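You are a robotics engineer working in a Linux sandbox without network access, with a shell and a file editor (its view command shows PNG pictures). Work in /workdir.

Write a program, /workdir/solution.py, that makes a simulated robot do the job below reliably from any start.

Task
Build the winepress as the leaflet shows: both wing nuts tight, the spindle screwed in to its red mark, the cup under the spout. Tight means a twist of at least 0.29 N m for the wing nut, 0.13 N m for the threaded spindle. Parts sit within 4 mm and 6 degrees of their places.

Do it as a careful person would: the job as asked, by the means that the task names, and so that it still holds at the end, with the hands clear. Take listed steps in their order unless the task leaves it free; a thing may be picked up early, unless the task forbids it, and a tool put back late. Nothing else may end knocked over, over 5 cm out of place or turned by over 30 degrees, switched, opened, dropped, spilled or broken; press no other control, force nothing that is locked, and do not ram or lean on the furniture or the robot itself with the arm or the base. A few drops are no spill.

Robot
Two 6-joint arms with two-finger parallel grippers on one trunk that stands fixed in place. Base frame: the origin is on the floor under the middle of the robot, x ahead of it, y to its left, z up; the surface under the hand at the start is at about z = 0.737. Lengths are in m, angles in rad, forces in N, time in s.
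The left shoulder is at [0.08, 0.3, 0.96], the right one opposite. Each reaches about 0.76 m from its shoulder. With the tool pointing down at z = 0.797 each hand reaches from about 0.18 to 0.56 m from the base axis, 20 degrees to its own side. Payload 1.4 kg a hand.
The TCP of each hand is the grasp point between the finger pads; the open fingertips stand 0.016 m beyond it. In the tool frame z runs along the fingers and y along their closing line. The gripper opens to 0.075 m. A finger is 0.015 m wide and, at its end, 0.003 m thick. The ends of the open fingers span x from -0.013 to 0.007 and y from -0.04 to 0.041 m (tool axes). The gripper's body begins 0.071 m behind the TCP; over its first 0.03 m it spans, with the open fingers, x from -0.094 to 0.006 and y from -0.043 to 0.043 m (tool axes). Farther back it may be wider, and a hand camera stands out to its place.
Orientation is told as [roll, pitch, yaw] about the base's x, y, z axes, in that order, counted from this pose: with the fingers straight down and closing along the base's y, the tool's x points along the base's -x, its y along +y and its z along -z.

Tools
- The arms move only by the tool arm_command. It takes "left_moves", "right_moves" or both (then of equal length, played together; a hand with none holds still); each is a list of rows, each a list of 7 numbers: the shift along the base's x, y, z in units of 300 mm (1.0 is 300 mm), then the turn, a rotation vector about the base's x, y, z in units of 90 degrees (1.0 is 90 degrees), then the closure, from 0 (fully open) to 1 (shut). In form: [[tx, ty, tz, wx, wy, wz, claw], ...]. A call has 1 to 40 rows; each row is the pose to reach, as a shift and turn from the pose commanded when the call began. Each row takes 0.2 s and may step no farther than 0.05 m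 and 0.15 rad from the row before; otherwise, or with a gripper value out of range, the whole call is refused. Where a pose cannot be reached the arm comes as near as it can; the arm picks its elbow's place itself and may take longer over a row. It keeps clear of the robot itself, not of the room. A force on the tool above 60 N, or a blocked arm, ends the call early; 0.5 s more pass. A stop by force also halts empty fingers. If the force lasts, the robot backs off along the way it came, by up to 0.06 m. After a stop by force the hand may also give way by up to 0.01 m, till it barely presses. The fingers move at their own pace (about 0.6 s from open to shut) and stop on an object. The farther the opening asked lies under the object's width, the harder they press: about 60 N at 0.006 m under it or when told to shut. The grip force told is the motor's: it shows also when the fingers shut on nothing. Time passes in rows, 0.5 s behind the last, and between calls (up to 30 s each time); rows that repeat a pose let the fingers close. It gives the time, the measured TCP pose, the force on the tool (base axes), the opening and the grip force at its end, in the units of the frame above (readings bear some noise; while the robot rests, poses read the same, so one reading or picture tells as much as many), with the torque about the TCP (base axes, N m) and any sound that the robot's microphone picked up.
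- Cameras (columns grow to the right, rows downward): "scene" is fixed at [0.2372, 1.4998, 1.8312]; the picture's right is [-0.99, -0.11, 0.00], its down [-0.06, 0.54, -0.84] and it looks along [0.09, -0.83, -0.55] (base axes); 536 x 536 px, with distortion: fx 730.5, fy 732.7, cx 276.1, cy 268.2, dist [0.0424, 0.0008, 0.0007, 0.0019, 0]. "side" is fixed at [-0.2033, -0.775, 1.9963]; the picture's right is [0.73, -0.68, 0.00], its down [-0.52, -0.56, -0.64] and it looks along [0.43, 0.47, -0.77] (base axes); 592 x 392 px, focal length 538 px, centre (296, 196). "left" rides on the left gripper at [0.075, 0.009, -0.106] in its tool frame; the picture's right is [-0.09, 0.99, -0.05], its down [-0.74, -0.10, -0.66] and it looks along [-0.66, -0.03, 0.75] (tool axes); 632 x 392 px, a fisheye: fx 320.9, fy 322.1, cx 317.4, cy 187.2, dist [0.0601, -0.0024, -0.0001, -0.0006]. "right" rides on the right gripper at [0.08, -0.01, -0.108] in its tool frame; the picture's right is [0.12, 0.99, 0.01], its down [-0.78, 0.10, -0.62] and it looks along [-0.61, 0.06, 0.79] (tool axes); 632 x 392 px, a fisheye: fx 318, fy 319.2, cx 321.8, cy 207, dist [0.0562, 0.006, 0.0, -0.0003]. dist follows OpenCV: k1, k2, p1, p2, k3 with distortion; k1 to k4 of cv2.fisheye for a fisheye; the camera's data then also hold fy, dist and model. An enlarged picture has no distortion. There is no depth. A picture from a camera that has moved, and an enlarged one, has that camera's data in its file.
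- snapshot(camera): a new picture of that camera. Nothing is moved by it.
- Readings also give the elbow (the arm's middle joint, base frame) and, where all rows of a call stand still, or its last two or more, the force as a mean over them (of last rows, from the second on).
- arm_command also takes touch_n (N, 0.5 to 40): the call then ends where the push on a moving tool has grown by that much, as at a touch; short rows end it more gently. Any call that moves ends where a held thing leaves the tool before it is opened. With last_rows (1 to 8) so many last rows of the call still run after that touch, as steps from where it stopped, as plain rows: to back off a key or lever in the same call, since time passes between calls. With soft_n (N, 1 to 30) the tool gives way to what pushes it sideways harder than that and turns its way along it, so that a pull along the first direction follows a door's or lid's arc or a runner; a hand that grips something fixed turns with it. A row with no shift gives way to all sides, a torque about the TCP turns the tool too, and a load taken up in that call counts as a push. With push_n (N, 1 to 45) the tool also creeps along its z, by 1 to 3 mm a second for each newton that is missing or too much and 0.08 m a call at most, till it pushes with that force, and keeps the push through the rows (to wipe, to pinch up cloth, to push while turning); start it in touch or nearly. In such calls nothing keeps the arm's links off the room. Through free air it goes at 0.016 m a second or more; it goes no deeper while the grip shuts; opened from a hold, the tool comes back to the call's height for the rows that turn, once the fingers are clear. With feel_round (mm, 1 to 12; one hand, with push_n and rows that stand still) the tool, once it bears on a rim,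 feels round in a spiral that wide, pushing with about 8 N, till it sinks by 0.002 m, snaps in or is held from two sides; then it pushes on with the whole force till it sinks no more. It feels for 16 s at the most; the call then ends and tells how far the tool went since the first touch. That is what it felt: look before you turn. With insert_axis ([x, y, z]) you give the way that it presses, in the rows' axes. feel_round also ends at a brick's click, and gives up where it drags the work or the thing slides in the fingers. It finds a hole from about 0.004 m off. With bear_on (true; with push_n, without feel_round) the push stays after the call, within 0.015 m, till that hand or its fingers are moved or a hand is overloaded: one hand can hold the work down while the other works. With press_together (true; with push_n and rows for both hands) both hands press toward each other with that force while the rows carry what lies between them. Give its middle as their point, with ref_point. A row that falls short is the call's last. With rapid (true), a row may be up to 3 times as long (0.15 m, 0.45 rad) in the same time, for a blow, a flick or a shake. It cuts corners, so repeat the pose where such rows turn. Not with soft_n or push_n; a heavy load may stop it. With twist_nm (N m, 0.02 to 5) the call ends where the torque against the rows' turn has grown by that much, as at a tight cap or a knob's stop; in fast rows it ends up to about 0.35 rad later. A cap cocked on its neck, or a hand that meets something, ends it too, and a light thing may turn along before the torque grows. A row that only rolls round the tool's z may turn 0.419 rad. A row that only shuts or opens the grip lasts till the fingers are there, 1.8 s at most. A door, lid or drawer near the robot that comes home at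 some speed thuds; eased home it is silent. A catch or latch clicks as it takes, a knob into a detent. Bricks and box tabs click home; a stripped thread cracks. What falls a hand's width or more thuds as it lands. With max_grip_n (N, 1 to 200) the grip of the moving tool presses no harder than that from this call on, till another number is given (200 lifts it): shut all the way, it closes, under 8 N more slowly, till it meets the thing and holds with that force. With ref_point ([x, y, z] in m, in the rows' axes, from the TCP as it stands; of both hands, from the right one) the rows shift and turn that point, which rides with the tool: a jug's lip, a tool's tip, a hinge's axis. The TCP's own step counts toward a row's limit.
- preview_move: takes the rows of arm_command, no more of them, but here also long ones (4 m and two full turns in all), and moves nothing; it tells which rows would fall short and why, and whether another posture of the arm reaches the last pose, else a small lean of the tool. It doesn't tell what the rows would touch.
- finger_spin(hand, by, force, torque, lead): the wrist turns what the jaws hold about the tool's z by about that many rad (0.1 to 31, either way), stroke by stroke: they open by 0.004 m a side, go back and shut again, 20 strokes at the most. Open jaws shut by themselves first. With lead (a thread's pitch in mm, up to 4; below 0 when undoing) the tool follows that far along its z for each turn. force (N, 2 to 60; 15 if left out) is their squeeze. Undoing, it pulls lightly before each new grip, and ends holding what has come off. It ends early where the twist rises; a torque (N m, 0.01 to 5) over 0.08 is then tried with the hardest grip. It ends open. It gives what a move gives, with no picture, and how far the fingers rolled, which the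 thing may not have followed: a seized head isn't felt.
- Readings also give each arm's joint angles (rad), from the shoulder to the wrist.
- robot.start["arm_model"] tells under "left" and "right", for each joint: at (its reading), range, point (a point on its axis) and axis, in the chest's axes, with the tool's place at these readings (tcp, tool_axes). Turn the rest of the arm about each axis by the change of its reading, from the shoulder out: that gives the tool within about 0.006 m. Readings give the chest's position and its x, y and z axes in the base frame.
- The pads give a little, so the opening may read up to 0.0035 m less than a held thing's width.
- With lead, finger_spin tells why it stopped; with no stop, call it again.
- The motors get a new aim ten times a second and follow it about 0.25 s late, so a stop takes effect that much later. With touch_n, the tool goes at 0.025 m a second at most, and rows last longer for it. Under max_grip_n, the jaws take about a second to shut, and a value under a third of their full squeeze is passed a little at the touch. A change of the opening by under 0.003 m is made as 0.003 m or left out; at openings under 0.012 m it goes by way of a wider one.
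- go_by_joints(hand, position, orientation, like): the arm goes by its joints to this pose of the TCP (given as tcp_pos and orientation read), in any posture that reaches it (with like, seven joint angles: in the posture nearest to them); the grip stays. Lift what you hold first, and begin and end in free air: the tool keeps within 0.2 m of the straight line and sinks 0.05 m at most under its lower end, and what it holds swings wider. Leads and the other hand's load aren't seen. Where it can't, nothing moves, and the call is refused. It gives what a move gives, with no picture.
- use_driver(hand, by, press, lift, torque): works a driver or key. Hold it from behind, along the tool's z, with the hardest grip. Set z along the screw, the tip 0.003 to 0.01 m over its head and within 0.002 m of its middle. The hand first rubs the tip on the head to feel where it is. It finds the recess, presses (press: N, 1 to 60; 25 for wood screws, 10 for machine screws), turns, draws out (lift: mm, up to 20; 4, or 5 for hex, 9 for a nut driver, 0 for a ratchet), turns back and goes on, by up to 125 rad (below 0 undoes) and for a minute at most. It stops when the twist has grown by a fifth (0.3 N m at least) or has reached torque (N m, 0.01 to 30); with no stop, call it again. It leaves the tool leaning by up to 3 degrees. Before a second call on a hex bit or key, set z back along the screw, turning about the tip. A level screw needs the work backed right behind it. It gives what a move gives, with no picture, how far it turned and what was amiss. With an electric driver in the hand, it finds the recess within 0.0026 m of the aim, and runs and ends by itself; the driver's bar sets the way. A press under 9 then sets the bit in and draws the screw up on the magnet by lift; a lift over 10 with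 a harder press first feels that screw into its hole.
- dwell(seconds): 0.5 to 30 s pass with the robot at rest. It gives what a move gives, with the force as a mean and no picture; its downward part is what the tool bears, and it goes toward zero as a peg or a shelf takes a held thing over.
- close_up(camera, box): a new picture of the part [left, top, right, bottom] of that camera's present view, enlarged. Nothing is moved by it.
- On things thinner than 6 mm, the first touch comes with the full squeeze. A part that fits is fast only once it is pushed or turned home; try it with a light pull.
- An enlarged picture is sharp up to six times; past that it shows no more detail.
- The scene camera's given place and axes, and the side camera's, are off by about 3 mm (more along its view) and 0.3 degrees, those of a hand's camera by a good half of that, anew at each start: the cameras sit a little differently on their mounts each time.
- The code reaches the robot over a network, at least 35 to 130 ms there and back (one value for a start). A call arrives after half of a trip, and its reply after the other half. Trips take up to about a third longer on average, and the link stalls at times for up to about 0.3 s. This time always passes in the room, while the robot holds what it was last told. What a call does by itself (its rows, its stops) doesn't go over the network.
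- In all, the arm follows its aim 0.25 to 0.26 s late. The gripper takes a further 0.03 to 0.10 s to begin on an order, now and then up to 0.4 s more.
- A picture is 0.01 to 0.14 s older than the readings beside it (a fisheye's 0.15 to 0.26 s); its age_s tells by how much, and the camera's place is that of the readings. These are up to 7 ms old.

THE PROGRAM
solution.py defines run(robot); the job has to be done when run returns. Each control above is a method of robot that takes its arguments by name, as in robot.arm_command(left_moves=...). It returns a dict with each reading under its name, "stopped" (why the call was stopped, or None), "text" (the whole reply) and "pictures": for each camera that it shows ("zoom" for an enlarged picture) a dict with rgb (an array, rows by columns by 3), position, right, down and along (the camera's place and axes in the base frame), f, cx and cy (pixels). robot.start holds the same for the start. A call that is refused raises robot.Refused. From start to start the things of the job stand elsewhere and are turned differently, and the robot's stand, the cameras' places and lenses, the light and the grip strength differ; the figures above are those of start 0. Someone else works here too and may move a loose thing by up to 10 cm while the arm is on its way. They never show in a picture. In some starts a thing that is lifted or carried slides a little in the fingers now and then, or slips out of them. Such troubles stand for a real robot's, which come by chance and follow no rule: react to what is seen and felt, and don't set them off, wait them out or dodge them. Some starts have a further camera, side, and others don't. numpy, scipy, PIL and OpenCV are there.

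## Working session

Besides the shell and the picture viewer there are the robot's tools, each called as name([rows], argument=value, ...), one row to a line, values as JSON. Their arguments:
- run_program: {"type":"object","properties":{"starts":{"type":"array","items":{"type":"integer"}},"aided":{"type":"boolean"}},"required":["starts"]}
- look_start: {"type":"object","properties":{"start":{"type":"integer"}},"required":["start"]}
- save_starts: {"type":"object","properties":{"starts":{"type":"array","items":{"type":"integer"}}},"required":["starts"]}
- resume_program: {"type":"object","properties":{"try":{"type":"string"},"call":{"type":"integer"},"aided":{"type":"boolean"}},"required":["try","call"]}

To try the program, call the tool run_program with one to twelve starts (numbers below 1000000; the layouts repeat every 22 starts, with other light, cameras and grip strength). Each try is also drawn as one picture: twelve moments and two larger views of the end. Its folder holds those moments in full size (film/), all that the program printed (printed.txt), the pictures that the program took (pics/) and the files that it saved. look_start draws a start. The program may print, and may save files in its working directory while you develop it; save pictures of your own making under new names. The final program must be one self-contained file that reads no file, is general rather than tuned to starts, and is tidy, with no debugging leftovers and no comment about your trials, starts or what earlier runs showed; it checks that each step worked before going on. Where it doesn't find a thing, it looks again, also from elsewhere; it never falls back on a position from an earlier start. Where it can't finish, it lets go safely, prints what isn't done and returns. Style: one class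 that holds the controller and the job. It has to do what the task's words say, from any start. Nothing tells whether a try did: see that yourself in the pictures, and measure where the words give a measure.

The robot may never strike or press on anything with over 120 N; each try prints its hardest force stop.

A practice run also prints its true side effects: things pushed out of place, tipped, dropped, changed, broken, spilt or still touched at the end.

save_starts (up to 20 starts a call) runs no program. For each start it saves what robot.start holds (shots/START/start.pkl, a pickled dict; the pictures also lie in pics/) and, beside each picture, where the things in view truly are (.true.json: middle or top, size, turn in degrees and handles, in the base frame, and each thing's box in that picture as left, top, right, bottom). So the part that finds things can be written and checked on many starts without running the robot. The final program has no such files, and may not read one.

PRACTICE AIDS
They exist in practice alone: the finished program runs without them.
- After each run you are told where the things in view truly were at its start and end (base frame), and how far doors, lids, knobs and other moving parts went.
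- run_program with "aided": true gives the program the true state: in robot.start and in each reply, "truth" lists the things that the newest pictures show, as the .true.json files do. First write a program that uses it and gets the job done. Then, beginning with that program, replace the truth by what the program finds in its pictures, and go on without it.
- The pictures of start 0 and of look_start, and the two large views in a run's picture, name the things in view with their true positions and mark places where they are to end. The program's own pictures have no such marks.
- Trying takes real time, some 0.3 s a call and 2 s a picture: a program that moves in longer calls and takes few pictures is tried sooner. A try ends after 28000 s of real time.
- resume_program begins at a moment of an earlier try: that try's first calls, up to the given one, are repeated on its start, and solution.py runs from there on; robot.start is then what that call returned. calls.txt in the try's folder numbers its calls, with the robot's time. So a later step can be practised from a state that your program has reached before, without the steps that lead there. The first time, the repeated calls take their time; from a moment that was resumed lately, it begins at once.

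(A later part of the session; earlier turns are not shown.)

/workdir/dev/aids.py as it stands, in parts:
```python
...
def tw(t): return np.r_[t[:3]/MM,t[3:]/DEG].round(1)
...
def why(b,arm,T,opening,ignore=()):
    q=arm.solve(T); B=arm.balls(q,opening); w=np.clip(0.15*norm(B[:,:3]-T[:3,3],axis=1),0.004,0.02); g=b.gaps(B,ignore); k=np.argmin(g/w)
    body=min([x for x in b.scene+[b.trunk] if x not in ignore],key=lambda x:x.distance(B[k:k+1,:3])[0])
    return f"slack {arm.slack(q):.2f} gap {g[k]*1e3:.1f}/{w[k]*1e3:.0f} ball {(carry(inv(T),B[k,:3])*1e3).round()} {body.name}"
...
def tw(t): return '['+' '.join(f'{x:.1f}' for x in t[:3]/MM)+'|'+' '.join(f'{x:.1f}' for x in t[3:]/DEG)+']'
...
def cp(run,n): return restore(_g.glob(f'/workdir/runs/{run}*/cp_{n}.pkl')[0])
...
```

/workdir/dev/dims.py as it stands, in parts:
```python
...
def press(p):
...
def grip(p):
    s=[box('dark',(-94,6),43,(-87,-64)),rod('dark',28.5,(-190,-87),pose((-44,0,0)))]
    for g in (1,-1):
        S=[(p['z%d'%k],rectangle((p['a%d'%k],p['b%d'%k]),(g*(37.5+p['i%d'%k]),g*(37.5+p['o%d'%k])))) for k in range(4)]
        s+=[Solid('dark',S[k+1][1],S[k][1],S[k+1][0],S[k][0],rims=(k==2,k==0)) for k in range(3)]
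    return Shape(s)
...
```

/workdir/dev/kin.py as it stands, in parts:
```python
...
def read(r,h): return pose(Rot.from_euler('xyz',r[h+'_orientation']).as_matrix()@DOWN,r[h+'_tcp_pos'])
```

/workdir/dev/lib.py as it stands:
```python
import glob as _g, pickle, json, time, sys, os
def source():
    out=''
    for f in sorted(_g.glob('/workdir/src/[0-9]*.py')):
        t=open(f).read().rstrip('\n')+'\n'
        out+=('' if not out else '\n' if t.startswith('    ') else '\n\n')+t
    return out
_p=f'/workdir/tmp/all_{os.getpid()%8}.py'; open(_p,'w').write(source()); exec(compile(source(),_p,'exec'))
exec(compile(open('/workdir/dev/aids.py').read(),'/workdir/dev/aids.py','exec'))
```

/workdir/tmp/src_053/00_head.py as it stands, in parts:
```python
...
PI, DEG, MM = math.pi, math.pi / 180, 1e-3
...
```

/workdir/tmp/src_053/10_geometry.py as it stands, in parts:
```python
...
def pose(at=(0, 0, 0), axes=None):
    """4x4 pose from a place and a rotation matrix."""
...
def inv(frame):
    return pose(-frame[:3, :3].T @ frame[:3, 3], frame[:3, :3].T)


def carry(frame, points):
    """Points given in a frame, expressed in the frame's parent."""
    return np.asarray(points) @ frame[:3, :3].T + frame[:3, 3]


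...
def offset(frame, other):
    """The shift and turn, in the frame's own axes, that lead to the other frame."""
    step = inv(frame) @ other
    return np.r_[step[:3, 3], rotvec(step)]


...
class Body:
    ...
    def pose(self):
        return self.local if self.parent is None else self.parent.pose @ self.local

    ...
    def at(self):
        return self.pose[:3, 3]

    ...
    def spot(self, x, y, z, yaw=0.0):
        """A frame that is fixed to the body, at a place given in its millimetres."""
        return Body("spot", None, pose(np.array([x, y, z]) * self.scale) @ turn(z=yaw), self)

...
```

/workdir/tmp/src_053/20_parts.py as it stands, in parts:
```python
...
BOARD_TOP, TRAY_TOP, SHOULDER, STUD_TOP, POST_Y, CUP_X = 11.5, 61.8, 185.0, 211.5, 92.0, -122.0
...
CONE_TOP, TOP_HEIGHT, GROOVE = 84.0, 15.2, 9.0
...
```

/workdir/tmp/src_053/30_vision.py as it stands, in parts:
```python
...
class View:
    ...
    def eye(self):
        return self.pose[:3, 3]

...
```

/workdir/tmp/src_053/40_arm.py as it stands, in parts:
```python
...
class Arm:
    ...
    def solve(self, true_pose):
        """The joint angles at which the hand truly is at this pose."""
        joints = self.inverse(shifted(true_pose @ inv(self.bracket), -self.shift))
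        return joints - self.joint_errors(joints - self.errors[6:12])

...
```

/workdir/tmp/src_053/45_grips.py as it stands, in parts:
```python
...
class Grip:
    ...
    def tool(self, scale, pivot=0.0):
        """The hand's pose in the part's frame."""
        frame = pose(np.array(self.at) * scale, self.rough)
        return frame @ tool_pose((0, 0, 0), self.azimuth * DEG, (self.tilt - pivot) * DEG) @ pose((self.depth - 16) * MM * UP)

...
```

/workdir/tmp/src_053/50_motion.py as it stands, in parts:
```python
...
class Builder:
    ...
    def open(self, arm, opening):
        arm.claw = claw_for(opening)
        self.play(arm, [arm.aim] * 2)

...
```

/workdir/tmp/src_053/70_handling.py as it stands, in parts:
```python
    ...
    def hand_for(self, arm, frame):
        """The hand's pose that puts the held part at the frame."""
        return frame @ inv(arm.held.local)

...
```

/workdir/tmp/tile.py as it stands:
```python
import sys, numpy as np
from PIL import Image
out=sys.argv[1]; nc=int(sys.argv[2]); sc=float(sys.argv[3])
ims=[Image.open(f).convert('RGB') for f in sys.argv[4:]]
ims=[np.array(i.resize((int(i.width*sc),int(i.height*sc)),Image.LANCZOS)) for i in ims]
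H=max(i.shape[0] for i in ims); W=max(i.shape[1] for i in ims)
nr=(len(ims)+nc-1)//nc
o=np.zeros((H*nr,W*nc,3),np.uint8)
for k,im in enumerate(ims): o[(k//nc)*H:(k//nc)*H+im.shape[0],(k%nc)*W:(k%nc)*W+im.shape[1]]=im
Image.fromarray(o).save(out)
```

run_program(starts=[102,48,51,52,59,61,66,76,77,78,82,84])

```text
start 102: the program did not end by itself; ended at 39 s after 26 calls; force stops 0; side effects: none; picture: runs/053_start102/film.png
truly, at the start (base frame, m): slotted foot ring middle [0.743, -0.318, 0.749], turned -99.0 degrees; beech stave middle [0.409, 0.316, 0.783], turned -179.0 degrees; beech stave middle [0.41, 0.272, 0.783], turned -179.0 degrees; beech stave middle [0.411, 0.228, 0.783], turned -179.0 degrees; beech stave middle [0.412, 0.185, 0.783], turned 3.0 degrees; beech stave middle [0.413, 0.141, 0.783], turned -179.0 degrees; beech stave middle [0.467, 0.318, 0.783], turned -179.0 degrees; beech stave middle [0.468, 0.274, 0.783], turned -179.0 degrees; beech stave middle [0.469, 0.23, 0.783], turned -179.0 degrees; beech stave middle [0.47, 0.186, 0.783], turned -179.0 degrees; beech stave middle [0.471, 0.142, 0.783], turned -179.0 degrees; grooved top ring middle [0.66, 0.094, 0.748], turned 96.0 degrees; pressing plate middle [0.632, 0.297, 0.769], turned 87.0 degrees; cross beam middle [0.383, -0.402, 0.752], turned -11.0 degrees; juice cup middle [0.429, -0.349, 0.761], turned 64.0 degrees; wing nut middle [0.297, -0.252, 0.747], turned -134.0 degrees
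truly, at the end (base frame, m): slotted foot ring middle [0.743, -0.318, 0.749], turned -99.0 degrees; beech stave middle [0.409, 0.316, 0.783], turned -179.0 degrees; beech stave middle [0.41, 0.272, 0.783], turned -179.0 degrees; beech stave middle [0.411, 0.228, 0.783], turned -179.0 degrees; beech stave middle [0.412, 0.185, 0.783], turned 3.0 degrees; beech stave middle [0.413, 0.141, 0.783], turned -179.0 degrees; beech stave middle [0.467, 0.318, 0.783], turned -179.0 degrees; beech stave middle [0.468, 0.274, 0.783], turned -179.0 degrees; beech stave middle [0.469, 0.23, 0.783], turned -179.0 degrees; beech stave middle [0.47, 0.186, 0.783], turned -179.0 degrees; beech stave middle [0.471, 0.142, 0.783], turned -179.0 degrees; grooved top ring middle [0.66, 0.094, 0.748], turned 96.0 degrees; pressing plate middle [0.632, 0.297, 0.769], turned 87.0 degrees; cross beam middle [0.383, -0.402, 0.752], turned -11.0 degrees; juice cup middle [0.429, -0.349, 0.761], turned 64.0 degrees; wing nut middle [0.297, -0.252, 0.747], turned -134.0 degrees

start 48: the program ran to its end; ended at 2507 s after 1824 calls; force stops 0; side effects: none; picture: runs/053_start48/film.png
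truly, at the start (base frame, m): slotted foot ring middle [0.787, -0.199, 0.739], turned -124.0 degrees; beech stave middle [0.385, 0.416, 0.773], turned -163.0 degrees; beech stave middle [0.398, 0.373, 0.773], turned -163.0 degrees; beech stave middle [0.411, 0.33, 0.773], turned -163.0 degrees; beech stave middle [0.424, 0.287, 0.773], turned -163.0 degrees; beech stave middle [0.436, 0.244, 0.773], turned -163.0 degrees; beech stave middle [0.442, 0.433, 0.773], turned -163.0 degrees; beech stave middle [0.455, 0.39, 0.773], turned -163.0 degrees; beech stave middle [0.468, 0.347, 0.773], turned -163.0 degrees; beech stave middle [0.481, 0.304, 0.773], turned -163.0 degrees; beech stave middle [0.493, 0.261, 0.773], turned -163.0 degrees; grooved top ring middle [0.629, 0.23, 0.738], turned 114.0 degrees; pressing plate middle [0.605, 0.385, 0.76], turned 154.0 degrees; cross beam middle [0.577, -0.289, 0.742], turned -75.0 degrees; juice cup middle [0.417, -0.222, 0.751], turned -145.0 degrees; wing nut middle [0.596, -0.492, 0.737], turned -138.0 degrees
truly, at the end (base frame, m): slotted foot ring middle [0.603, -0.007, 0.801], turned -84.0 degrees; beech stave middle [0.547, -0.012, 0.833], turned 96.0 degrees; beech stave middle [0.554, 0.021, 0.833], turned 60.0 degrees; beech stave middle [0.651, -0.035, 0.833], turned -120.0 degrees; beech stave middle [0.561, -0.044, 0.833], turned 132.0 degrees; beech stave middle [0.625, -0.058, 0.833], turned -156.0 degrees; beech stave middle [0.58, 0.044, 0.833], turned -156.0 degrees; beech stave middle [0.59, -0.062, 0.833], turned 167.0 degrees; beech stave middle [0.658, -0.002, 0.833], turned -85.0 degrees; beech stave middle [0.645, 0.03, 0.833], turned 131.0 degrees; beech stave middle [0.614, 0.047,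 0.833], turned 167.0 degrees; grooved top ring middle [0.602, -0.008, 0.868], turned 72.0 degrees; pressing plate middle [0.603, -0.007, 0.821], turned 123.0 degrees; cross beam middle [0.603, -0.006, 0.928], turned -84.0 degrees; juice cup middle [0.481, -0.018, 0.763], turned -144.0 degrees; wing nut middle [0.611, -0.098, 0.941], turned -161.0 degrees
last: look over the finished press @1079 wing nut is not where it was. real 2911

start 51: the program did not end by itself; ended at 40 s after 26 calls; force stops 0; side effects: none; picture: runs/053_start51/film.png
truly, at the start (base frame, m): slotted foot ring middle [0.698, -0.131, 0.752], turned 116.0 degrees; beech stave middle [0.378, 0.499, 0.786], turned -171.0 degrees; beech stave middle [0.385, 0.454, 0.786], turned -171.0 degrees; beech stave middle [0.392, 0.41, 0.786], turned -171.0 degrees; beech stave middle [0.399, 0.365, 0.786], turned -171.0 degrees; beech stave middle [0.407, 0.321, 0.786], turned -171.0 degrees; beech stave middle [0.437, 0.508, 0.786], turned -171.0 degrees; beech stave middle [0.445, 0.464, 0.786], turned -171.0 degrees; beech stave middle [0.452, 0.419, 0.786], turned -171.0 degrees; beech stave middle [0.459, 0.375, 0.786], turned -171.0 degrees; beech stave middle [0.466, 0.33, 0.786], turned -171.0 degrees; grooved top ring middle [0.65, 0.408, 0.751], turned 103.0 degrees; pressing plate middle [0.417, 0.664, 0.773], turned -32.0 degrees; cross beam middle [0.486, -0.137, 0.755], turned 80.0 degrees; juice cup middle [0.369, 0.053, 0.764], turned -137.0 degrees; wing nut middle [0.399, -0.241, 0.75], turned -24.0 degrees
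truly, at the end (base frame, m): slotted foot ring middle [0.698, -0.131, 0.752], turned 116.0 degrees; beech stave middle [0.378, 0.499, 0.786], turned -171.0 degrees; beech stave middle [0.385, 0.454, 0.786], turned -171.0 degrees; beech stave middle [0.392, 0.41, 0.786], turned -171.0 degrees; beech stave middle [0.399, 0.365, 0.786], turned -171.0 degrees; beech stave middle [0.407, 0.321, 0.786], turned -171.0 degrees; beech stave middle [0.437, 0.508, 0.786], turned -171.0 degrees; beech stave middle [0.445, 0.464, 0.786], turned -171.0 degrees; beech stave middle [0.452, 0.419, 0.786], turned -171.0 degrees; beech stave middle [0.459, 0.375, 0.786], turned -171.0 degrees; beech stave middle [0.466, 0.33, 0.786], turned -171.0 degrees; grooved top ring middle [0.65, 0.408, 0.751], turned 103.0 degrees; pressing plate middle [0.417, 0.664, 0.773], turned -32.0 degrees; cross beam middle [0.486, -0.137, 0.755], turned 80.0 degrees; juice cup middle [0.369, 0.053, 0.764], turned -137.0 degrees; wing nut middle [0.399, -0.241, 0.75], turned -24.0 degrees

start 52: the program ran to its end; ended at 535 s after 211 calls; force stops 0; side effects: none; picture: runs/053_start52/film.png
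truly, at the start (base frame, m): slotted foot ring middle [0.75, -0.341, 0.743], turned 86.0 degrees; beech stave middle [0.405, 0.436, 0.78], turned 177.0 degrees; beech stave middle [0.403, 0.388, 0.78], turned 177.0 degrees; beech stave middle [0.401, 0.34, 0.78], turned 177.0 degrees; beech stave middle [0.399, 0.292, 0.78], turned 177.0 degrees; beech stave middle [0.396, 0.244, 0.78], turned 178.0 degrees; beech stave middle [0.469, 0.433, 0.78], turned 177.0 degrees; beech stave middle [0.467, 0.385, 0.78], turned 177.0 degrees; beech stave middle [0.465, 0.337, 0.78], turned 177.0 degrees; beech stave middle [0.463, 0.289, 0.78], turned 177.0 degrees; beech stave middle [0.46, 0.241, 0.78], turned 177.0 degrees; grooved top ring middle [0.719, 0.282, 0.742], turned -173.0 degrees; pressing plate middle [0.598, 0.447, 0.765], turned 42.0 degrees; cross beam middle [0.528, -0.212, 0.746], turned -176.0 degrees; juice cup middle [0.387, 0.021, 0.756], turned 98.0 degrees; wing nut middle [0.467, -0.471, 0.741], turned -131.0 degrees
truly, at the end (base frame, m): slotted foot ring middle [0.606, 0.018, 0.854], turned 93.0 degrees; beech stave middle [0.405, 0.436, 0.78], turned 177.0 degrees; beech stave middle [0.403, 0.388, 0.78], turned 177.0 degrees; beech stave middle [0.401, 0.34, 0.78], turned 177.0 degrees; beech stave middle [0.399, 0.292, 0.78], turned 177.0 degrees; beech stave middle [0.396, 0.244, 0.78], turned 178.0 degrees; beech stave middle [0.469, 0.433, 0.78], turned 177.0 degrees; beech stave middle [0.467, 0.385, 0.78], turned 177.0 degrees; beech stave middle [0.465, 0.337, 0.78], turned 177.0 degrees; beech stave middle [0.463, 0.289, 0.78], turned 177.0 degrees; beech stave middle [0.46, 0.241, 0.78], turned 177.0 degrees; grooved top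 ring middle [0.719, 0.282, 0.742], turned -173.0 degrees; pressing plate middle [0.598, 0.447, 0.765], turned 42.0 degrees; cross beam middle [0.528, -0.212, 0.746], turned -176.0 degrees; juice cup middle [0.387, 0.021, 0.756], turned 98.0 degrees; wing nut middle [0.467, -0.471, 0.741], turned -131.0 degrees
last: find the parts @50 foot ring has turned in fingers. @52 foot ring slipped out of fingers. @80 foot ring is not where it was. @106 no way to take foot ring to its p @131 no way to take foot ring to its p @157 no way to take foot ring to its p @183 no way to take foot ring to its p @209 no way to take foot ring to its p real 993

start 59: the program ran to its end; ended at 2586 s after 1807 calls; force stops 0; side effects: none; picture: runs/053_start59/film.png
truly, at the start (base frame, m): slotted foot ring middle [0.577, -0.518, 0.752], turned -175.0 degrees; beech stave middle [0.464, 0.234, 0.789], turned 166.0 degrees; beech stave middle [0.453, 0.188, 0.789], turned 166.0 degrees; beech stave middle [0.441, 0.142, 0.789], turned 166.0 degrees; beech stave middle [0.43, 0.096, 0.789], turned 166.0 degrees; beech stave middle [0.419, 0.05, 0.789], turned 166.0 degrees; beech stave middle [0.525, 0.219, 0.789], turned 166.0 degrees; beech stave middle [0.514, 0.173, 0.789], turned 166.0 degrees; beech stave middle [0.503, 0.127, 0.789], turned 166.0 degrees; beech stave middle [0.491, 0.081, 0.789], turned 166.0 degrees; beech stave middle [0.48, 0.035, 0.789], turned 166.0 degrees; grooved top ring middle [0.641, 0.045, 0.751], turned 169.0 degrees; pressing plate middle [0.616, 0.175, 0.775], turned -23.0 degrees; cross beam middle [0.718, -0.381, 0.756], turned 2.0 degrees; juice cup middle [0.428, -0.417, 0.765], turned 39.0 degrees; wing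 nut middle [0.575, -0.344, 0.751], turned 29.0 degrees
truly, at the end (base frame, m): slotted foot ring middle [0.602, -0.182, 0.818], turned -97.0 degrees; beech stave middle [0.543, -0.175, 0.852], turned 84.0 degrees; beech stave middle [0.59, -0.124, 0.852], turned 11.0 degrees; beech stave middle [0.644, -0.222, 0.852], turned 47.0 degrees; beech stave middle [0.66, -0.188, 0.852], turned 83.0 degrees; beech stave middle [0.653, -0.153, 0.852], turned 119.0 degrees; beech stave middle [0.549, -0.211, 0.852], turned 119.0 degrees; beech stave middle [0.558, -0.142, 0.852], turned 47.0 degrees; beech stave middle [0.576, -0.236, 0.852], turned 155.0 degrees; beech stave middle [0.626, -0.128, 0.852], turned 155.0 degrees; beech stave middle [0.613, -0.24, 0.852], turned -169.0 degrees; grooved top ring middle [0.601, -0.182, 0.889], turned -174.0 degrees; pressing plate middle [0.602, -0.181, 0.84], turned -46.0 degrees; cross beam middle [0.602, -0.18, 0.952], turned 83.0 degrees; juice cup middle [0.473, -0.167, 0.778], turned 51.0 degrees; wing nut middle [0.613, -0.085, 0.966], turned 63.0 degrees
last: look over the finished press real 2851

start 61: the program ran to its end; ended at 2791 s after 1911 calls; force stops 0; side effects: none; picture: runs/053_start61/film.png
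truly, at the start (base frame, m): slotted foot ring middle [0.641, -0.329, 0.747], turned -149.0 degrees; beech stave middle [0.364, 0.352, 0.784], turned 175.0 degrees; beech stave middle [0.36, 0.304, 0.784], turned 175.0 degrees; beech stave middle [0.356, 0.256, 0.784], turned -7.0 degrees; beech stave middle [0.352, 0.207, 0.784], turned 175.0 degrees; beech stave middle [0.348, 0.159, 0.784], turned 175.0 degrees; beech stave middle [0.429, 0.347, 0.784], turned 175.0 degrees; beech stave middle [0.425, 0.299, 0.784], turned 175.0 degrees; beech stave middle [0.421, 0.25, 0.784], turned 175.0 degrees; beech stave middle [0.417, 0.202, 0.784], turned 175.0 degrees; beech stave middle [0.413, 0.153, 0.784], turned 176.0 degrees; grooved top ring middle [0.607, 0.171, 0.746], turned 39.0 degrees; pressing plate middle [0.533, 0.406, 0.77], turned 59.0 degrees; cross beam middle [0.491, -0.358, 0.75], turned -97.0 degrees; juice cup middle [0.725, -0.144, 0.76], turned -112.0 degrees; wing nut middle [0.446, -0.239, 0.745], turned -5.0 degrees
truly, at the end (base frame, m): slotted foot ring middle [0.544, -0.069, 0.814], turned -85.0 degrees; beech stave middle [0.568, -0.125, 0.849], turned 23.0 degrees; beech stave middle [0.484, -0.074, 0.849], turned 94.0 degrees; beech stave middle [0.493, -0.037, 0.849], turned -122.0 degrees; beech stave middle [0.59, -0.03, 0.849], turned 130.0 degrees; beech stave middle [0.605, -0.064, 0.849], turned 95.0 degrees; beech stave middle [0.559, -0.01, 0.849], turned 167.0 degrees; beech stave middle [0.522, -0.013, 0.849], turned -157.0 degrees; beech stave middle [0.498, -0.108, 0.849], turned 131.0 degrees; beech stave middle [0.531, -0.128, 0.849], turned 167.0 degrees; beech stave middle [0.596, -0.1, 0.849], turned 59.0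 degrees; grooved top ring middle [0.544, -0.069, 0.887], turned 48.0 degrees; pressing plate middle [0.544, -0.068, 0.837], turned -16.0 degrees; cross beam middle [0.545, -0.067, 0.952], turned -86.0 degrees; juice cup middle [0.413, -0.079, 0.773], turned -125.0 degrees; wing nut middle [0.537, 0.031, 0.966], turned 84.0 degrees
last: look over the finished press @647 plate is not where it was. real 3139

start 66: the program ran to its end; ended at 2048 s after 1609 calls; force stops 0; side effects: winepress stave5 is still touched; picture: runs/053_start66/film.png
truly, at the start (base frame, m): slotted foot ring middle [0.61, -0.369, 0.746], turned -87.0 degrees; beech stave middle [0.31, 0.303, 0.78], turned -175.0 degrees; beech stave middle [0.314, 0.259, 0.78], turned -175.0 degrees; beech stave middle [0.318, 0.215, 0.78], turned -175.0 degrees; beech stave middle [0.321, 0.171, 0.78], turned -175.0 degrees; beech stave middle [0.325, 0.127, 0.78], turned -175.0 degrees; beech stave middle [0.368, 0.308, 0.78], turned -175.0 degrees; beech stave middle [0.372, 0.264, 0.78], turned -175.0 degrees; beech stave middle [0.376, 0.22, 0.78], turned -174.0 degrees; beech stave middle [0.38, 0.176, 0.78], turned -178.0 degrees; beech stave middle [0.384, 0.133, 0.78], turned -175.0 degrees; grooved top ring middle [0.509, 0.173, 0.745], turned 171.0 degrees; pressing plate middle [0.529, 0.411, 0.767], turned 93.0 degrees; cross beam middle [0.527, -0.538, 0.749], turned -176.0 degrees; juice cup middle [0.664, -0.101, 0.758], turned 17.0 degrees; wing nut middle [0.377, -0.396, 0.744], turned -101.0 degrees
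truly, at the end (base frame, m): slotted foot ring middle [0.522, -0.054, 0.807], turned -87.0 degrees; beech stave middle [0.351, -0.101, 0.774], turned 125.0 degrees; beech stave middle [0.507, -0.108, 0.839], turned 165.0 degrees; beech stave middle [0.568, -0.084, 0.839], turned -123.0 degrees; beech stave middle [0.565, -0.02, 0.839], turned 129.0 degrees; beech stave middle [0.577, -0.052, 0.839], turned 93.0 degrees; beech stave middle [0.476, -0.095, 0.869], turned 129.0 degrees; beech stave middle [0.503, -0.003, 0.839], turned -159.0 degrees; beech stave middle [0.482, -0.087, 0.839], turned 129.0 degrees; beech stave middle [0.536, -0.001, 0.839], turned 164.0 degrees; beech stave middle [0.542, -0.106, 0.839], turned -159.0 degrees; grooved top ring middle [0.509, 0.173, 0.745], turned 171.0 degrees; pressing plate middle [0.529, 0.411, 0.767], turned 93.0 degrees; cross beam middle [0.527, -0.538, 0.749], turned -176.0 degrees; juice cup middle [0.664, -0.101, 0.758], turned 17.0 degrees; wing nut middle [0.377, -0.396, 0.744], turned -101.0 degrees
last: set stave 7 @295 stave sticks in its slot. @465 no way to take stave to its place @491 no way to take stave to its place @884 stave does not go into its place. @918 no way to take stave to its place @944 no way to take stave to its place @970 no way to take stave to its place @1055 stave has turned in fingers. @1331 stave does not go into its place. @1609 stave does not go into its place. real 2876

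start 76: the program ran to its end; ended at 2710 s after 1923 calls; force stops 0; side effects: none; picture: runs/053_start76/film.png
truly, at the start (base frame, m): slotted foot ring middle [0.756, 0.197, 0.739], turned 0.0 degrees; beech stave middle [0.43, 0.362, 0.774], turned 21.0 degrees; beech stave middle [0.447, 0.321, 0.774], turned -157.0 degrees; beech stave middle [0.464, 0.28, 0.774], turned -157.0 degrees; beech stave middle [0.481, 0.239, 0.774], turned 21.0 degrees; beech stave middle [0.498, 0.198, 0.774], turned -157.0 degrees; beech stave middle [0.485, 0.385, 0.774], turned -157.0 degrees; beech stave middle [0.502, 0.344, 0.774], turned -157.0 degrees; beech stave middle [0.519, 0.303, 0.774], turned -157.0 degrees; beech stave middle [0.536, 0.262, 0.774], turned -157.0 degrees; beech stave middle [0.553, 0.221, 0.774], turned -157.0 degrees; grooved top ring middle [0.733, -0.255, 0.738], turned 28.0 degrees; pressing plate middle [0.734, 0.393, 0.76], turned 23.0 degrees; cross beam middle [0.572, -0.258, 0.742], turned -91.0 degrees; juice cup middle [0.464, -0.168, 0.751], turned 95.0 degrees; wing nut middle [0.527, -0.463, 0.738], turned 28.0 degrees
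truly, at the end (base frame, m): slotted foot ring middle [0.618, -0.001, 0.801], turned -93.0 degrees; beech stave middle [0.572, -0.031, 0.833], turned -57.0 degrees; beech stave middle [0.604, 0.053, 0.833], turned -165.0 degrees; beech stave middle [0.563, 0.002, 0.833], turned -93.0 degrees; beech stave middle [0.598, -0.053, 0.833], turned -21.0 degrees; beech stave middle [0.575, 0.034, 0.833], turned -129.0 degrees; beech stave middle [0.665, 0.029, 0.833], turned 123.0 degrees; beech stave middle [0.661, -0.035, 0.833], turned -128.0 degrees; beech stave middle [0.674, -0.004, 0.833], turned -93.0 degrees; beech stave middle [0.638, 0.051, 0.833], turned 159.0 degrees; beech stave middle [0.633, -0.054, 0.833], turned -165.0 degrees; grooved top ring middle [0.618, 0.0, 0.868], turned 48.0 degrees; pressing plate middle [0.618, -0.001, 0.822], turned -28.0 degrees; cross beam middle [0.617, 0.001, 0.927], turned -94.0 degrees; juice cup middle [0.496, 0.006, 0.763], turned 100.0 degrees; wing nut middle [0.612, -0.091, 0.94], turned 35.0 degrees
last: look over the finished press @123 stave sits askew in fingers. real 3039

start 77: the program ran to its end; ended at 2628 s after 1954 calls; force stops 0; side effects: none; picture: runs/053_start77/film.png
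truly, at the start (base frame, m): slotted foot ring middle [0.686, -0.266, 0.756], turned 14.0 degrees; beech stave middle [0.329, 0.3, 0.79], turned -174.0 degrees; beech stave middle [0.334, 0.256, 0.79], turned -174.0 degrees; beech stave middle [0.338, 0.211, 0.79], turned 6.0 degrees; beech stave middle [0.343, 0.167, 0.79], turned -174.0 degrees; beech stave middle [0.348, 0.123, 0.79], turned -174.0 degrees; beech stave middle [0.388, 0.306, 0.79], turned -174.0 degrees; beech stave middle [0.393, 0.262, 0.79], turned -174.0 degrees; beech stave middle [0.397, 0.217, 0.79], turned -174.0 degrees; beech stave middle [0.402, 0.173, 0.79], turned -174.0 degrees; beech stave middle [0.406, 0.129, 0.79], turned -174.0 degrees; grooved top ring middle [0.587, 0.188, 0.755], turned -30.0 degrees; pressing plate middle [0.513, 0.397, 0.776], turned -95.0 degrees; cross beam middle [0.611, -0.477, 0.759], turned -166.0 degrees; juice cup middle [0.317, -0.001, 0.768], turned 72.0 degrees; wing nut middle [0.352, -0.109, 0.754], turned -83.0 degrees
truly, at the end (base frame, m): slotted foot ring middle [0.538, -0.08, 0.817], turned 94.0 degrees; beech stave middle [0.485, -0.084, 0.849], turned 94.0 degrees; beech stave middle [0.493, -0.052, 0.849], turned 58.0 degrees; beech stave middle [0.498, -0.114, 0.849], turned -50.0 degrees; beech stave middle [0.582, -0.043, 0.849], turned 130.0 degrees; beech stave middle [0.596, -0.075, 0.849], turned 94.0 degrees; beech stave middle [0.517, -0.029, 0.849], turned -157.0 degrees; beech stave middle [0.525, -0.133, 0.849], turned 166.0 degrees; beech stave middle [0.551, -0.026, 0.849], turned 166.0 degrees; beech stave middle [0.559, -0.131, 0.849], turned -158.0 degrees; beech stave middle [0.587, -0.11, 0.849], turned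 -122.0 degrees; grooved top ring middle [0.544, -0.079, 0.884], turned -34.0 degrees; pressing plate middle [0.537, -0.078, 0.838], turned -156.0 degrees; cross beam middle [0.539, -0.079, 0.943], turned -86.0 degrees; juice cup middle [0.419, -0.09, 0.779], turned 9.0 degrees; wing nut middle [0.545, -0.171, 0.956], turned -150.0 degrees
last: look over the finished press @693 plate has been moved. real 3060

start 78: the program ran to its end; ended at 3006 s after 2131 calls; force stops 0; side effects: none; picture: runs/053_start78/film.png
truly, at the start (base frame, m): slotted foot ring middle [0.525, 0.188, 0.754], turned 144.0 degrees; beech stave middle [0.287, 0.385, 0.788], turned -15.0 degrees; beech stave middle [0.275, 0.343, 0.788], turned 163.0 degrees; beech stave middle [0.262, 0.301, 0.788], turned 163.0 degrees; beech stave middle [0.25, 0.259, 0.788], turned 163.0 degrees; beech stave middle [0.237, 0.217, 0.788], turned 163.0 degrees; beech stave middle [0.344, 0.369, 0.788], turned 163.0 degrees; beech stave middle [0.331, 0.326, 0.788], turned 166.0 degrees; beech stave middle [0.319, 0.284, 0.788], turned 163.0 degrees; beech stave middle [0.306, 0.242, 0.788], turned 163.0 degrees; beech stave middle [0.294, 0.2, 0.788], turned 163.0 degrees; grooved top ring middle [0.655, -0.172, 0.753], turned -92.0 degrees; pressing plate middle [0.483, 0.38, 0.775], turned -4.0 degrees; cross beam middle [0.429, -0.283, 0.757], turned -53.0 degrees; juice cup middle [0.275, -0.17, 0.766], turned -134.0 degrees; wing nut middle [0.248, -0.393, 0.753], turned 88.0 degrees
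truly, at the end (base frame, m): slotted foot ring middle [0.456, -0.036, 0.815], turned 92.0 degrees; beech stave middle [0.441, -0.088, 0.846], turned 164.0 degrees; beech stave middle [0.413, -0.069, 0.846], turned 128.0 degrees; beech stave middle [0.438, 0.016, 0.846], turned 20.0 degrees; beech stave middle [0.411, -0.005, 0.846], turned 56.0 degrees; beech stave middle [0.401, -0.037, 0.846], turned 92.0 degrees; beech stave middle [0.501, -0.067, 0.846], turned 56.0 degrees; beech stave middle [0.5, -0.002, 0.846], turned 128.0 degrees; beech stave middle [0.475, -0.087, 0.846], turned 20.0 degrees; beech stave middle [0.471, 0.017, 0.846], turned 164.0 degrees; beech stave middle [0.511, -0.034, 0.846], turned 92.0 degrees; grooved top ring middle [0.456, -0.035, 0.881], turned -5.0 degrees; pressing plate middle [0.457, -0.036, 0.835], turned -88.0 degrees; cross beam middle [0.456, -0.035, 0.94], turned -88.0 degrees; juice cup middle [0.337, -0.039, 0.778], turned 47.0 degrees; wing nut middle [0.458, -0.125, 0.953], turned -177.0 degrees
last: look over the finished press @284 foot ring does not go into its pl @1001 plate slipped out of fingers. @1246 left arm was stopped on its way. real 3388

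start 82: the program ran to its end; ended at 2429 s after 1797 calls; force stops 0; side effects: none; picture: runs/053_start82/film.png
truly, at the start (base frame, m): slotted foot ring middle [0.655, -0.335, 0.751], turned -30.0 degrees; beech stave middle [0.398, 0.289, 0.786], turned 6.0 degrees; beech stave middle [0.402, 0.242, 0.786], turned -176.0 degrees; beech stave middle [0.405, 0.196, 0.786], turned -176.0 degrees; beech stave middle [0.409, 0.149, 0.786], turned -176.0 degrees; beech stave middle [0.412, 0.103, 0.786], turned -176.0 degrees; beech stave middle [0.46, 0.293, 0.786], turned -176.0 degrees; beech stave middle [0.464, 0.247, 0.786], turned 2.0 degrees; beech stave middle [0.467, 0.2, 0.786], turned -176.0 degrees; beech stave middle [0.471, 0.154, 0.786], turned -176.0 degrees; beech stave middle [0.474, 0.107, 0.786], turned -176.0 degrees; grooved top ring middle [0.625, 0.13, 0.749], turned -25.0 degrees; pressing plate middle [0.684, 0.338, 0.772], turned 153.0 degrees; cross beam middle [0.48, -0.404, 0.754], turned -87.0 degrees; juice cup middle [0.338, -0.158, 0.763], turned 9.0 degrees; wing nut middle [0.361, -0.371, 0.748], turned -34.0 degrees
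truly, at the end (base frame, m): slotted foot ring middle [0.542, -0.108, 0.815], turned -93.0 degrees; beech stave middle [0.484, -0.104, 0.848], turned -93.0 degrees; beech stave middle [0.497, -0.072, 0.848], turned -129.0 degrees; beech stave middle [0.557, -0.164, 0.848], turned -166.0 degrees; beech stave middle [0.591, -0.076, 0.848], turned 122.0 degrees; beech stave middle [0.6, -0.111, 0.848], turned 86.0 degrees; beech stave middle [0.494, -0.14, 0.848], turned 123.0 degrees; beech stave middle [0.527, -0.052, 0.848], turned 15.0 degrees; beech stave middle [0.522, -0.162, 0.848], turned 159.0 degrees; beech stave middle [0.563, -0.054, 0.848], turned 159.0 degrees; beech stave middle [0.587, -0.145, 0.848], turned -130.0 degrees; grooved top ring middle [0.542, -0.106, 0.885], turned -10.0 degrees; pressing plate middle [0.543, -0.108, 0.837], turned 106.0 degrees; cross beam middle [0.542, -0.107, 0.947], turned -93.0 degrees; juice cup middle [0.416, -0.1, 0.775], turned -53.0 degrees; wing nut middle [0.547, -0.012, 0.961], turned -90.0 degrees
last: look over the finished press real 2749

start 84: the program ran to its end; ended at 2871 s after 2013 calls; force stops 0; side effects: none; picture: runs/053_start84/film.png
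truly, at the start (base frame, m): slotted foot ring middle [0.595, 0.155, 0.74], turned -88.0 degrees; beech stave middle [0.427, 0.281, 0.774], turned 170.0 degrees; beech stave middle [0.419, 0.237, 0.774], turned 170.0 degrees; beech stave middle [0.411, 0.194, 0.774], turned 170.0 degrees; beech stave middle [0.404, 0.15, 0.774], turned 170.0 degrees; beech stave middle [0.396, 0.106, 0.774], turned 170.0 degrees; beech stave middle [0.485, 0.271, 0.774], turned 170.0 degrees; beech stave middle [0.477, 0.227, 0.774], turned 170.0 degrees; beech stave middle [0.47, 0.183, 0.774], turned -12.0 degrees; beech stave middle [0.462, 0.14, 0.774], turned 170.0 degrees; beech stave middle [0.454, 0.096, 0.774], turned 170.0 degrees; grooved top ring middle [0.714, -0.214, 0.739], turned -82.0 degrees; pressing plate middle [0.587, 0.406, 0.76], turned -95.0 degrees; cross beam middle [0.575, -0.47, 0.743], turned -172.0 degrees; juice cup middle [0.541, -0.361, 0.751], turned -172.0 degrees; wing nut middle [0.332, -0.044, 0.738], turned 2.0 degrees
truly, at the end (base frame, m): slotted foot ring middle [0.514, -0.083, 0.801], turned -93.0 degrees; beech stave middle [0.468, -0.113, 0.833], turned 123.0 degrees; beech stave middle [0.459, -0.081, 0.833], turned 87.0 degrees; beech stave middle [0.472, -0.049, 0.833], turned 51.0 degrees; beech stave middle [0.561, -0.053, 0.833], turned 123.0 degrees; beech stave middle [0.569, -0.086, 0.833], turned 87.0 degrees; beech stave middle [0.529, -0.136, 0.833], turned -165.0 degrees; beech stave middle [0.494, -0.135, 0.833], turned 159.0 degrees; beech stave middle [0.5, -0.03, 0.833], turned 15.0 degrees; beech stave middle [0.534, -0.032, 0.833], turned 159.0 degrees; beech stave middle [0.557, -0.118, 0.833], turned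 -129.0 degrees; grooved top ring middle [0.514, -0.083, 0.868], turned -101.0 degrees; pressing plate middle [0.516, -0.084, 0.821], turned -157.0 degrees; cross beam middle [0.515, -0.084, 0.927], turned -93.0 degrees; juice cup middle [0.394, -0.078, 0.763], turned -158.0 degrees; wing nut middle [0.51, -0.174, 0.94], turned -88.0 degrees
last: look over the finished press @844 no way to take wing nut to its pl @913 wing nut slipped out of fingers. @1322 wing nut slipped out of fingers. real 3263
```

```bash
cd /workdir && for s in 48 52 59 66 84; do stat -c "%n %y" runs/053_start$s/cp_26.pkl runs/053_start$s/log.txt; done; grep -v "^   leg" runs/053_start52/log.txt | head -40 | cut -c1-250
```

```text
runs/053_start48/cp_26.pkl 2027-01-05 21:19:54.815844090 +0000
runs/053_start48/log.txt 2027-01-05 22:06:09.414181906 +0000
runs/053_start52/cp_26.pkl 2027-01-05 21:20:21.680079705 +0000
runs/053_start52/log.txt 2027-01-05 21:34:48.228075509 +0000
runs/053_start59/cp_26.pkl 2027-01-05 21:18:39.126043982 +0000
runs/053_start59/log.txt 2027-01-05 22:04:29.779215741 +0000
runs/053_start66/cp_26.pkl 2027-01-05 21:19:51.887502435 +0000
runs/053_start66/log.txt 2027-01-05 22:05:35.060670934 +0000
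runs/053_start84/cp_26.pkl 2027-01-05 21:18:43.527639171 +0000
runs/053_start84/log.txt 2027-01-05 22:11:21.495409623 +0000
press 6 [0.601, 0.026, 0.73] 1.072
full rack 1.42 0 [0.432, 0.338, 0.773]; 54 leaflet 1.13 0.0 [0.926, 0.359, 0.856]; foot ring 1.38 0 [0.749, -0.34, 0.739]; top ring 1.56 0 [0.716, 0.282, 0.738]; beam 1.01 0.62 [0.526, -0.212, 0.743]; plate 1.45 0 [0.598, 0.448, 0.761]; block 1.53 0 
plan foot ring 4.4 right -54 48 1.5; 5.0 right -54 48 1.5;
  look29 r[1.2 -4.5 -0.3|0.4 -0.1 0.1] foot[-2.8 -2.8 0.0|0.1 0.3 -0.1] 51/53 52/53 51/53
  look31 r[-0.1 -0.2 0.4|0.1 -0.2 -0.1] foot[0.0 0.2 -0.1|0.1 0.1 -0.2] 53/50 53/50 54/51
closed 25.6 23.9 [-0.4 0.1 -0.1|0.1 0.1 -0.1]
  look36 r[0.0 0.0 0.0|0.0 0.0 0.0] foot[0.2 1.0 0.7|-0.9 -0.3 -0.6] 49/49
in hand [-0.6 0.7 -0.5|1.0 -1.0 0.1]
  look42 r[2.9 1.4 1.4|0.0 0.0 0.0] foot[-0.0 0.3 -0.1|-0.3 -0.1 0.0] 54/55
line up [-0.4 -11.5 1.6|-1.6 -0.2 -0.3]
  look48 r[1.1 2.6 0.3|-0.3 0.1 -0.1] foot[0.5 -0.6 -0.3|-1.4 -1.4 0.1] 56/57
line up [1.6 -4.9 13.6|-0.2 0.2 -0.5]
Trying to set the foot ring: the foot ring has turned in the fingers.
## FAIL: call 50 t=104.8
  [52 stopped in row 9 (right hand): the held thing left the tool; =m]
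travel: the foot ring slipped out of the fingers
Trying to set the foot ring: the foot ring slipped out of the fingers.
## FAIL: call 52 t=112.3
56 foot ring 0.96 0.58 [0.716, 0.283, 0.739]; top ring 0.62 0.68 [0.715, 0.283, 0.738]; beam 1.48 0 [0.528, -0.213, 0.742]; plate 1.46 0 [0.597, 0.448, 0.761]; block 1.53 0 [0.437, -0.396, 0.749]; wing nut 1.45 0 [0.449, -0.169, 0.737]; wing nut 1.1 
  look80 l[2.0 2.1 0.1|-0.5 -0.2 0.0] foot[0.8 0.3 -1.0|-0.0 0.0 -0.1] 17/29 23/34 24/28
Trying to set the foot ring: the foot ring is not where it was.
## FAIL: call 80 t=188.4
52 foot ring 0.77 0.73 [0.715, 0.282, 0.739]; top ring 0.8 0.57 [0.612, 0.008, 0.843]; beam 1.38 0 [0.527, -0.213, 0.743]; plate 1.43 0 [0.597, 0.448, 0.761]; block 1.53 0 [0.437, -0.397, 0.749]; wing nut 1.46 0 [0.448, -0.169, 0.737]; wing nut 1.16 
Trying to set the foot ring: no way to take the foot ring to its place.
## FAIL: call 106 t=230.4
56 foot ring 0.78 0.61 [0.717, 0.282, 0.739]; top ring 1.26 0.64 [0.606, 0.017, 0.849]; beam 1.46 0 [0.527, -0.214, 0.743]; plate 1.44 0 [0.597, 0.447, 0.761]; block 1.43 0 [0.438, -0.396, 0.749]; wing nut 1.46 0 [0.449, -0.169, 0.737]; wing nut 0.91
Trying to set the foot ring: no way to take the foot ring to its place.
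## FAIL: call 131 t=296.9
50 foot ring 0.74 0.6 [0.716, 0.282, 0.739]; top ring 1.17 0.54 [0.605, 0.017, 0.851]; beam 1.44 0 [0.528, -0.214, 0.743]; plate 1.46 0 [0.597, 0.447, 0.761]; block 1.54 0 [0.438, -0.397, 0.749]; wing nut 1.43 0 [0.449, -0.169, 0.738]; wing nut 1.01 
Trying to set the foot ring: no way to take the foot ring to its place.
## FAIL: call 157 t=364.9
53 foot ring 0.79 0.64 [0.716, 0.283, 0.739]; top ring 1.21 0.56 [0.604, 0.018, 0.852]; beam 1.48 0 [0.528, -0.214, 0.743]; plate 1.44 0 [0.597, 0.448, 0.761]; block 1.53 0 [0.438, -0.397, 0.749]; wing nut 1.47 0 [0.449, -0.169, 0.738]; wing nut 1.09
Trying to set the foot ring: no way to take the foot ring to its place.
## FAIL: call 183 t=432.4
52 foot ring 0.78 0.7 [0.715, 0.282, 0.739]; top ring 1.19 0.6 [0.604, 0.017, 0.852]; beam 1.44 0 [0.527, -0.214, 0.743]; plate 1.44 0 [0.596, 0.448, 0.761]; block 1.48 0 [0.437, -0.397, 0.749]; wing nut 1.41 0 [0.449, -0.17, 0.738]; wing nut 1.07 0.
Trying to set the foot ring: no way to take the foot ring to its place.
## FAIL: call 209 t=501.4
Not done: set the foot ring, set stave 1, set stave 2, set stave 3, set stave 4, set stave 5, set stave 6, set stave 7, set stave 8, set stave 9, set stave 10, look over the staves, set the top ring, set the plate, keep the top ring centred, set the 
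```

```bash
cd /workdir && sed -n 1,200p runs/053_start52/log.txt | grep -n "leg" | sed -n 13,24p | cut -c1-80 | tr '\n' ' '; sed -n 36,54p runs/053_start52/calls.txt | tr '\n' ';'; cat > tmp/a.py <<'EOF'
exec(open('/workdir/dev/lib.py').read())
b=cp('053_start52',50); a=b.arms[1]; p=a.held
print(b.press.pose[:3,3], b.scale, 'part',p.at.round(4), carry(inv(b.press.pose),p.at)/b.scale, STUD_TOP,CONE_TOP,TRAY_TOP)
print('in hand',tw(offset(np.eye(4),p.local@a.grip.tool(b.scale))), a.joints, a.errors.round(3))
for z in (STUD_TOP+3,CONE_TOP+4,TRAY_TOP+4):
  for y in (PI/2,-PI/2):
    T=b.hand_for(a,b.press.spot(0,0,z,y).pose); print(z,why(b,a,T,a.opening,[p]),a.solve(T))
print(a.limits.T)
EOF
python3 tmp/a.py; python3 tmp/tile.py tmp/a.png 1 1 runs/053_start52/look42.jpg runs/053_start52/look48.jpg
```

```text
13:   leg [ 1.75  1.31 -1.14] 14:   leg [-1.54  1.12 -5.01] 18:   leg [ 0.06 -0.49  1.51] 24:   leg [6.26 1.04 0.46] 25:   leg [7.95 1.93 7.96] 26:   leg [-0.52  0.59 -0.87] 33:   leg [ 2.63 -0.37 -1.31] 38:   leg [-10.07   6.07 -15.21] 39:   leg [-2.17  2.47 -0.51] 40:   leg [-3.33 -1.62  0.66] 41:   leg [ 1.9  -1.22 -1.38] 42:   leg [-0.3   0.05  1.74] 36 83.2 s snapshot;37 90.1 s arm_command;38 91.7 s arm_command;39 95.9 s arm_command;40 96.0 s snapshot;41 96.1 s close_up;42 96.2 s close_up;43 98.3 s arm_command;44 99.5 s arm_command;45 100.5 s arm_command;46 101.5 s arm_command;47 101.6 s close_up;48 101.7 s close_up;49 103.0 s arm_command;50 104.8 s arm_command;51 109.0 s arm_command;52 112.3 s arm_command;53 117.8 s arm_command;54 118.8 s arm_command;[0.6  0.03 0.73] 0.0010724314796253496 part [0.59 0.02 0.91] [ -7.24  -8.48 165.44] 211.5 84.0 61.8
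in hand [-0.0 0.9 -0.4|0.8 -3.3 0.2] [ 0.63  1.09  0.48  0.89 -0.02 -0.08] [ 0.    0.    0.    0.   -0.   -0.   -0.    0.   -0.02 -0.   -0.01  0.04  0.    0.    0.01  0.   -0.   -0.    0.   -0.   -0.   -0.   -0.    0.  ]
214.5 slack -0.17 gap 32.5/20 ball [ 201.   17. -317.] trunk [ 0.63  1.14  0.21  1.02 -0.04 -0.08]
214.5 slack -5.59 gap -101.3/20 ball [-333. -159.  632.] trunk [ 0.48  2.55 -2.56  3.94  0.16  2.96]
88.0 slack 0.37 gap 36.2/20 ball [-105.   -2. -166.] press [ 0.63  1.    1.02  0.35 -0.04 -0.08]
88.0 slack -4.38 gap -92.5/20 ball [-379. -141.  477.] trunk [ 0.48  2.63 -2.23  3.54  0.16  2.96]
65.8 slack 0.42 gap 21.4/20 ball [  87.  -11. -120.] press [ 0.63  1.03  1.06  0.28 -0.04 -0.08]
65.8 slack -4.29 gap -86.4/20 ball [-396. -141.  448.] trunk [ 0.48  2.65 -2.21  3.49  0.16  2.96]
[[-1.9  -1.54  0.36 -1.54 -1.35 -2.06]
 [ 1.9   2.06  3.05  1.54  1.35  2.06]]
```

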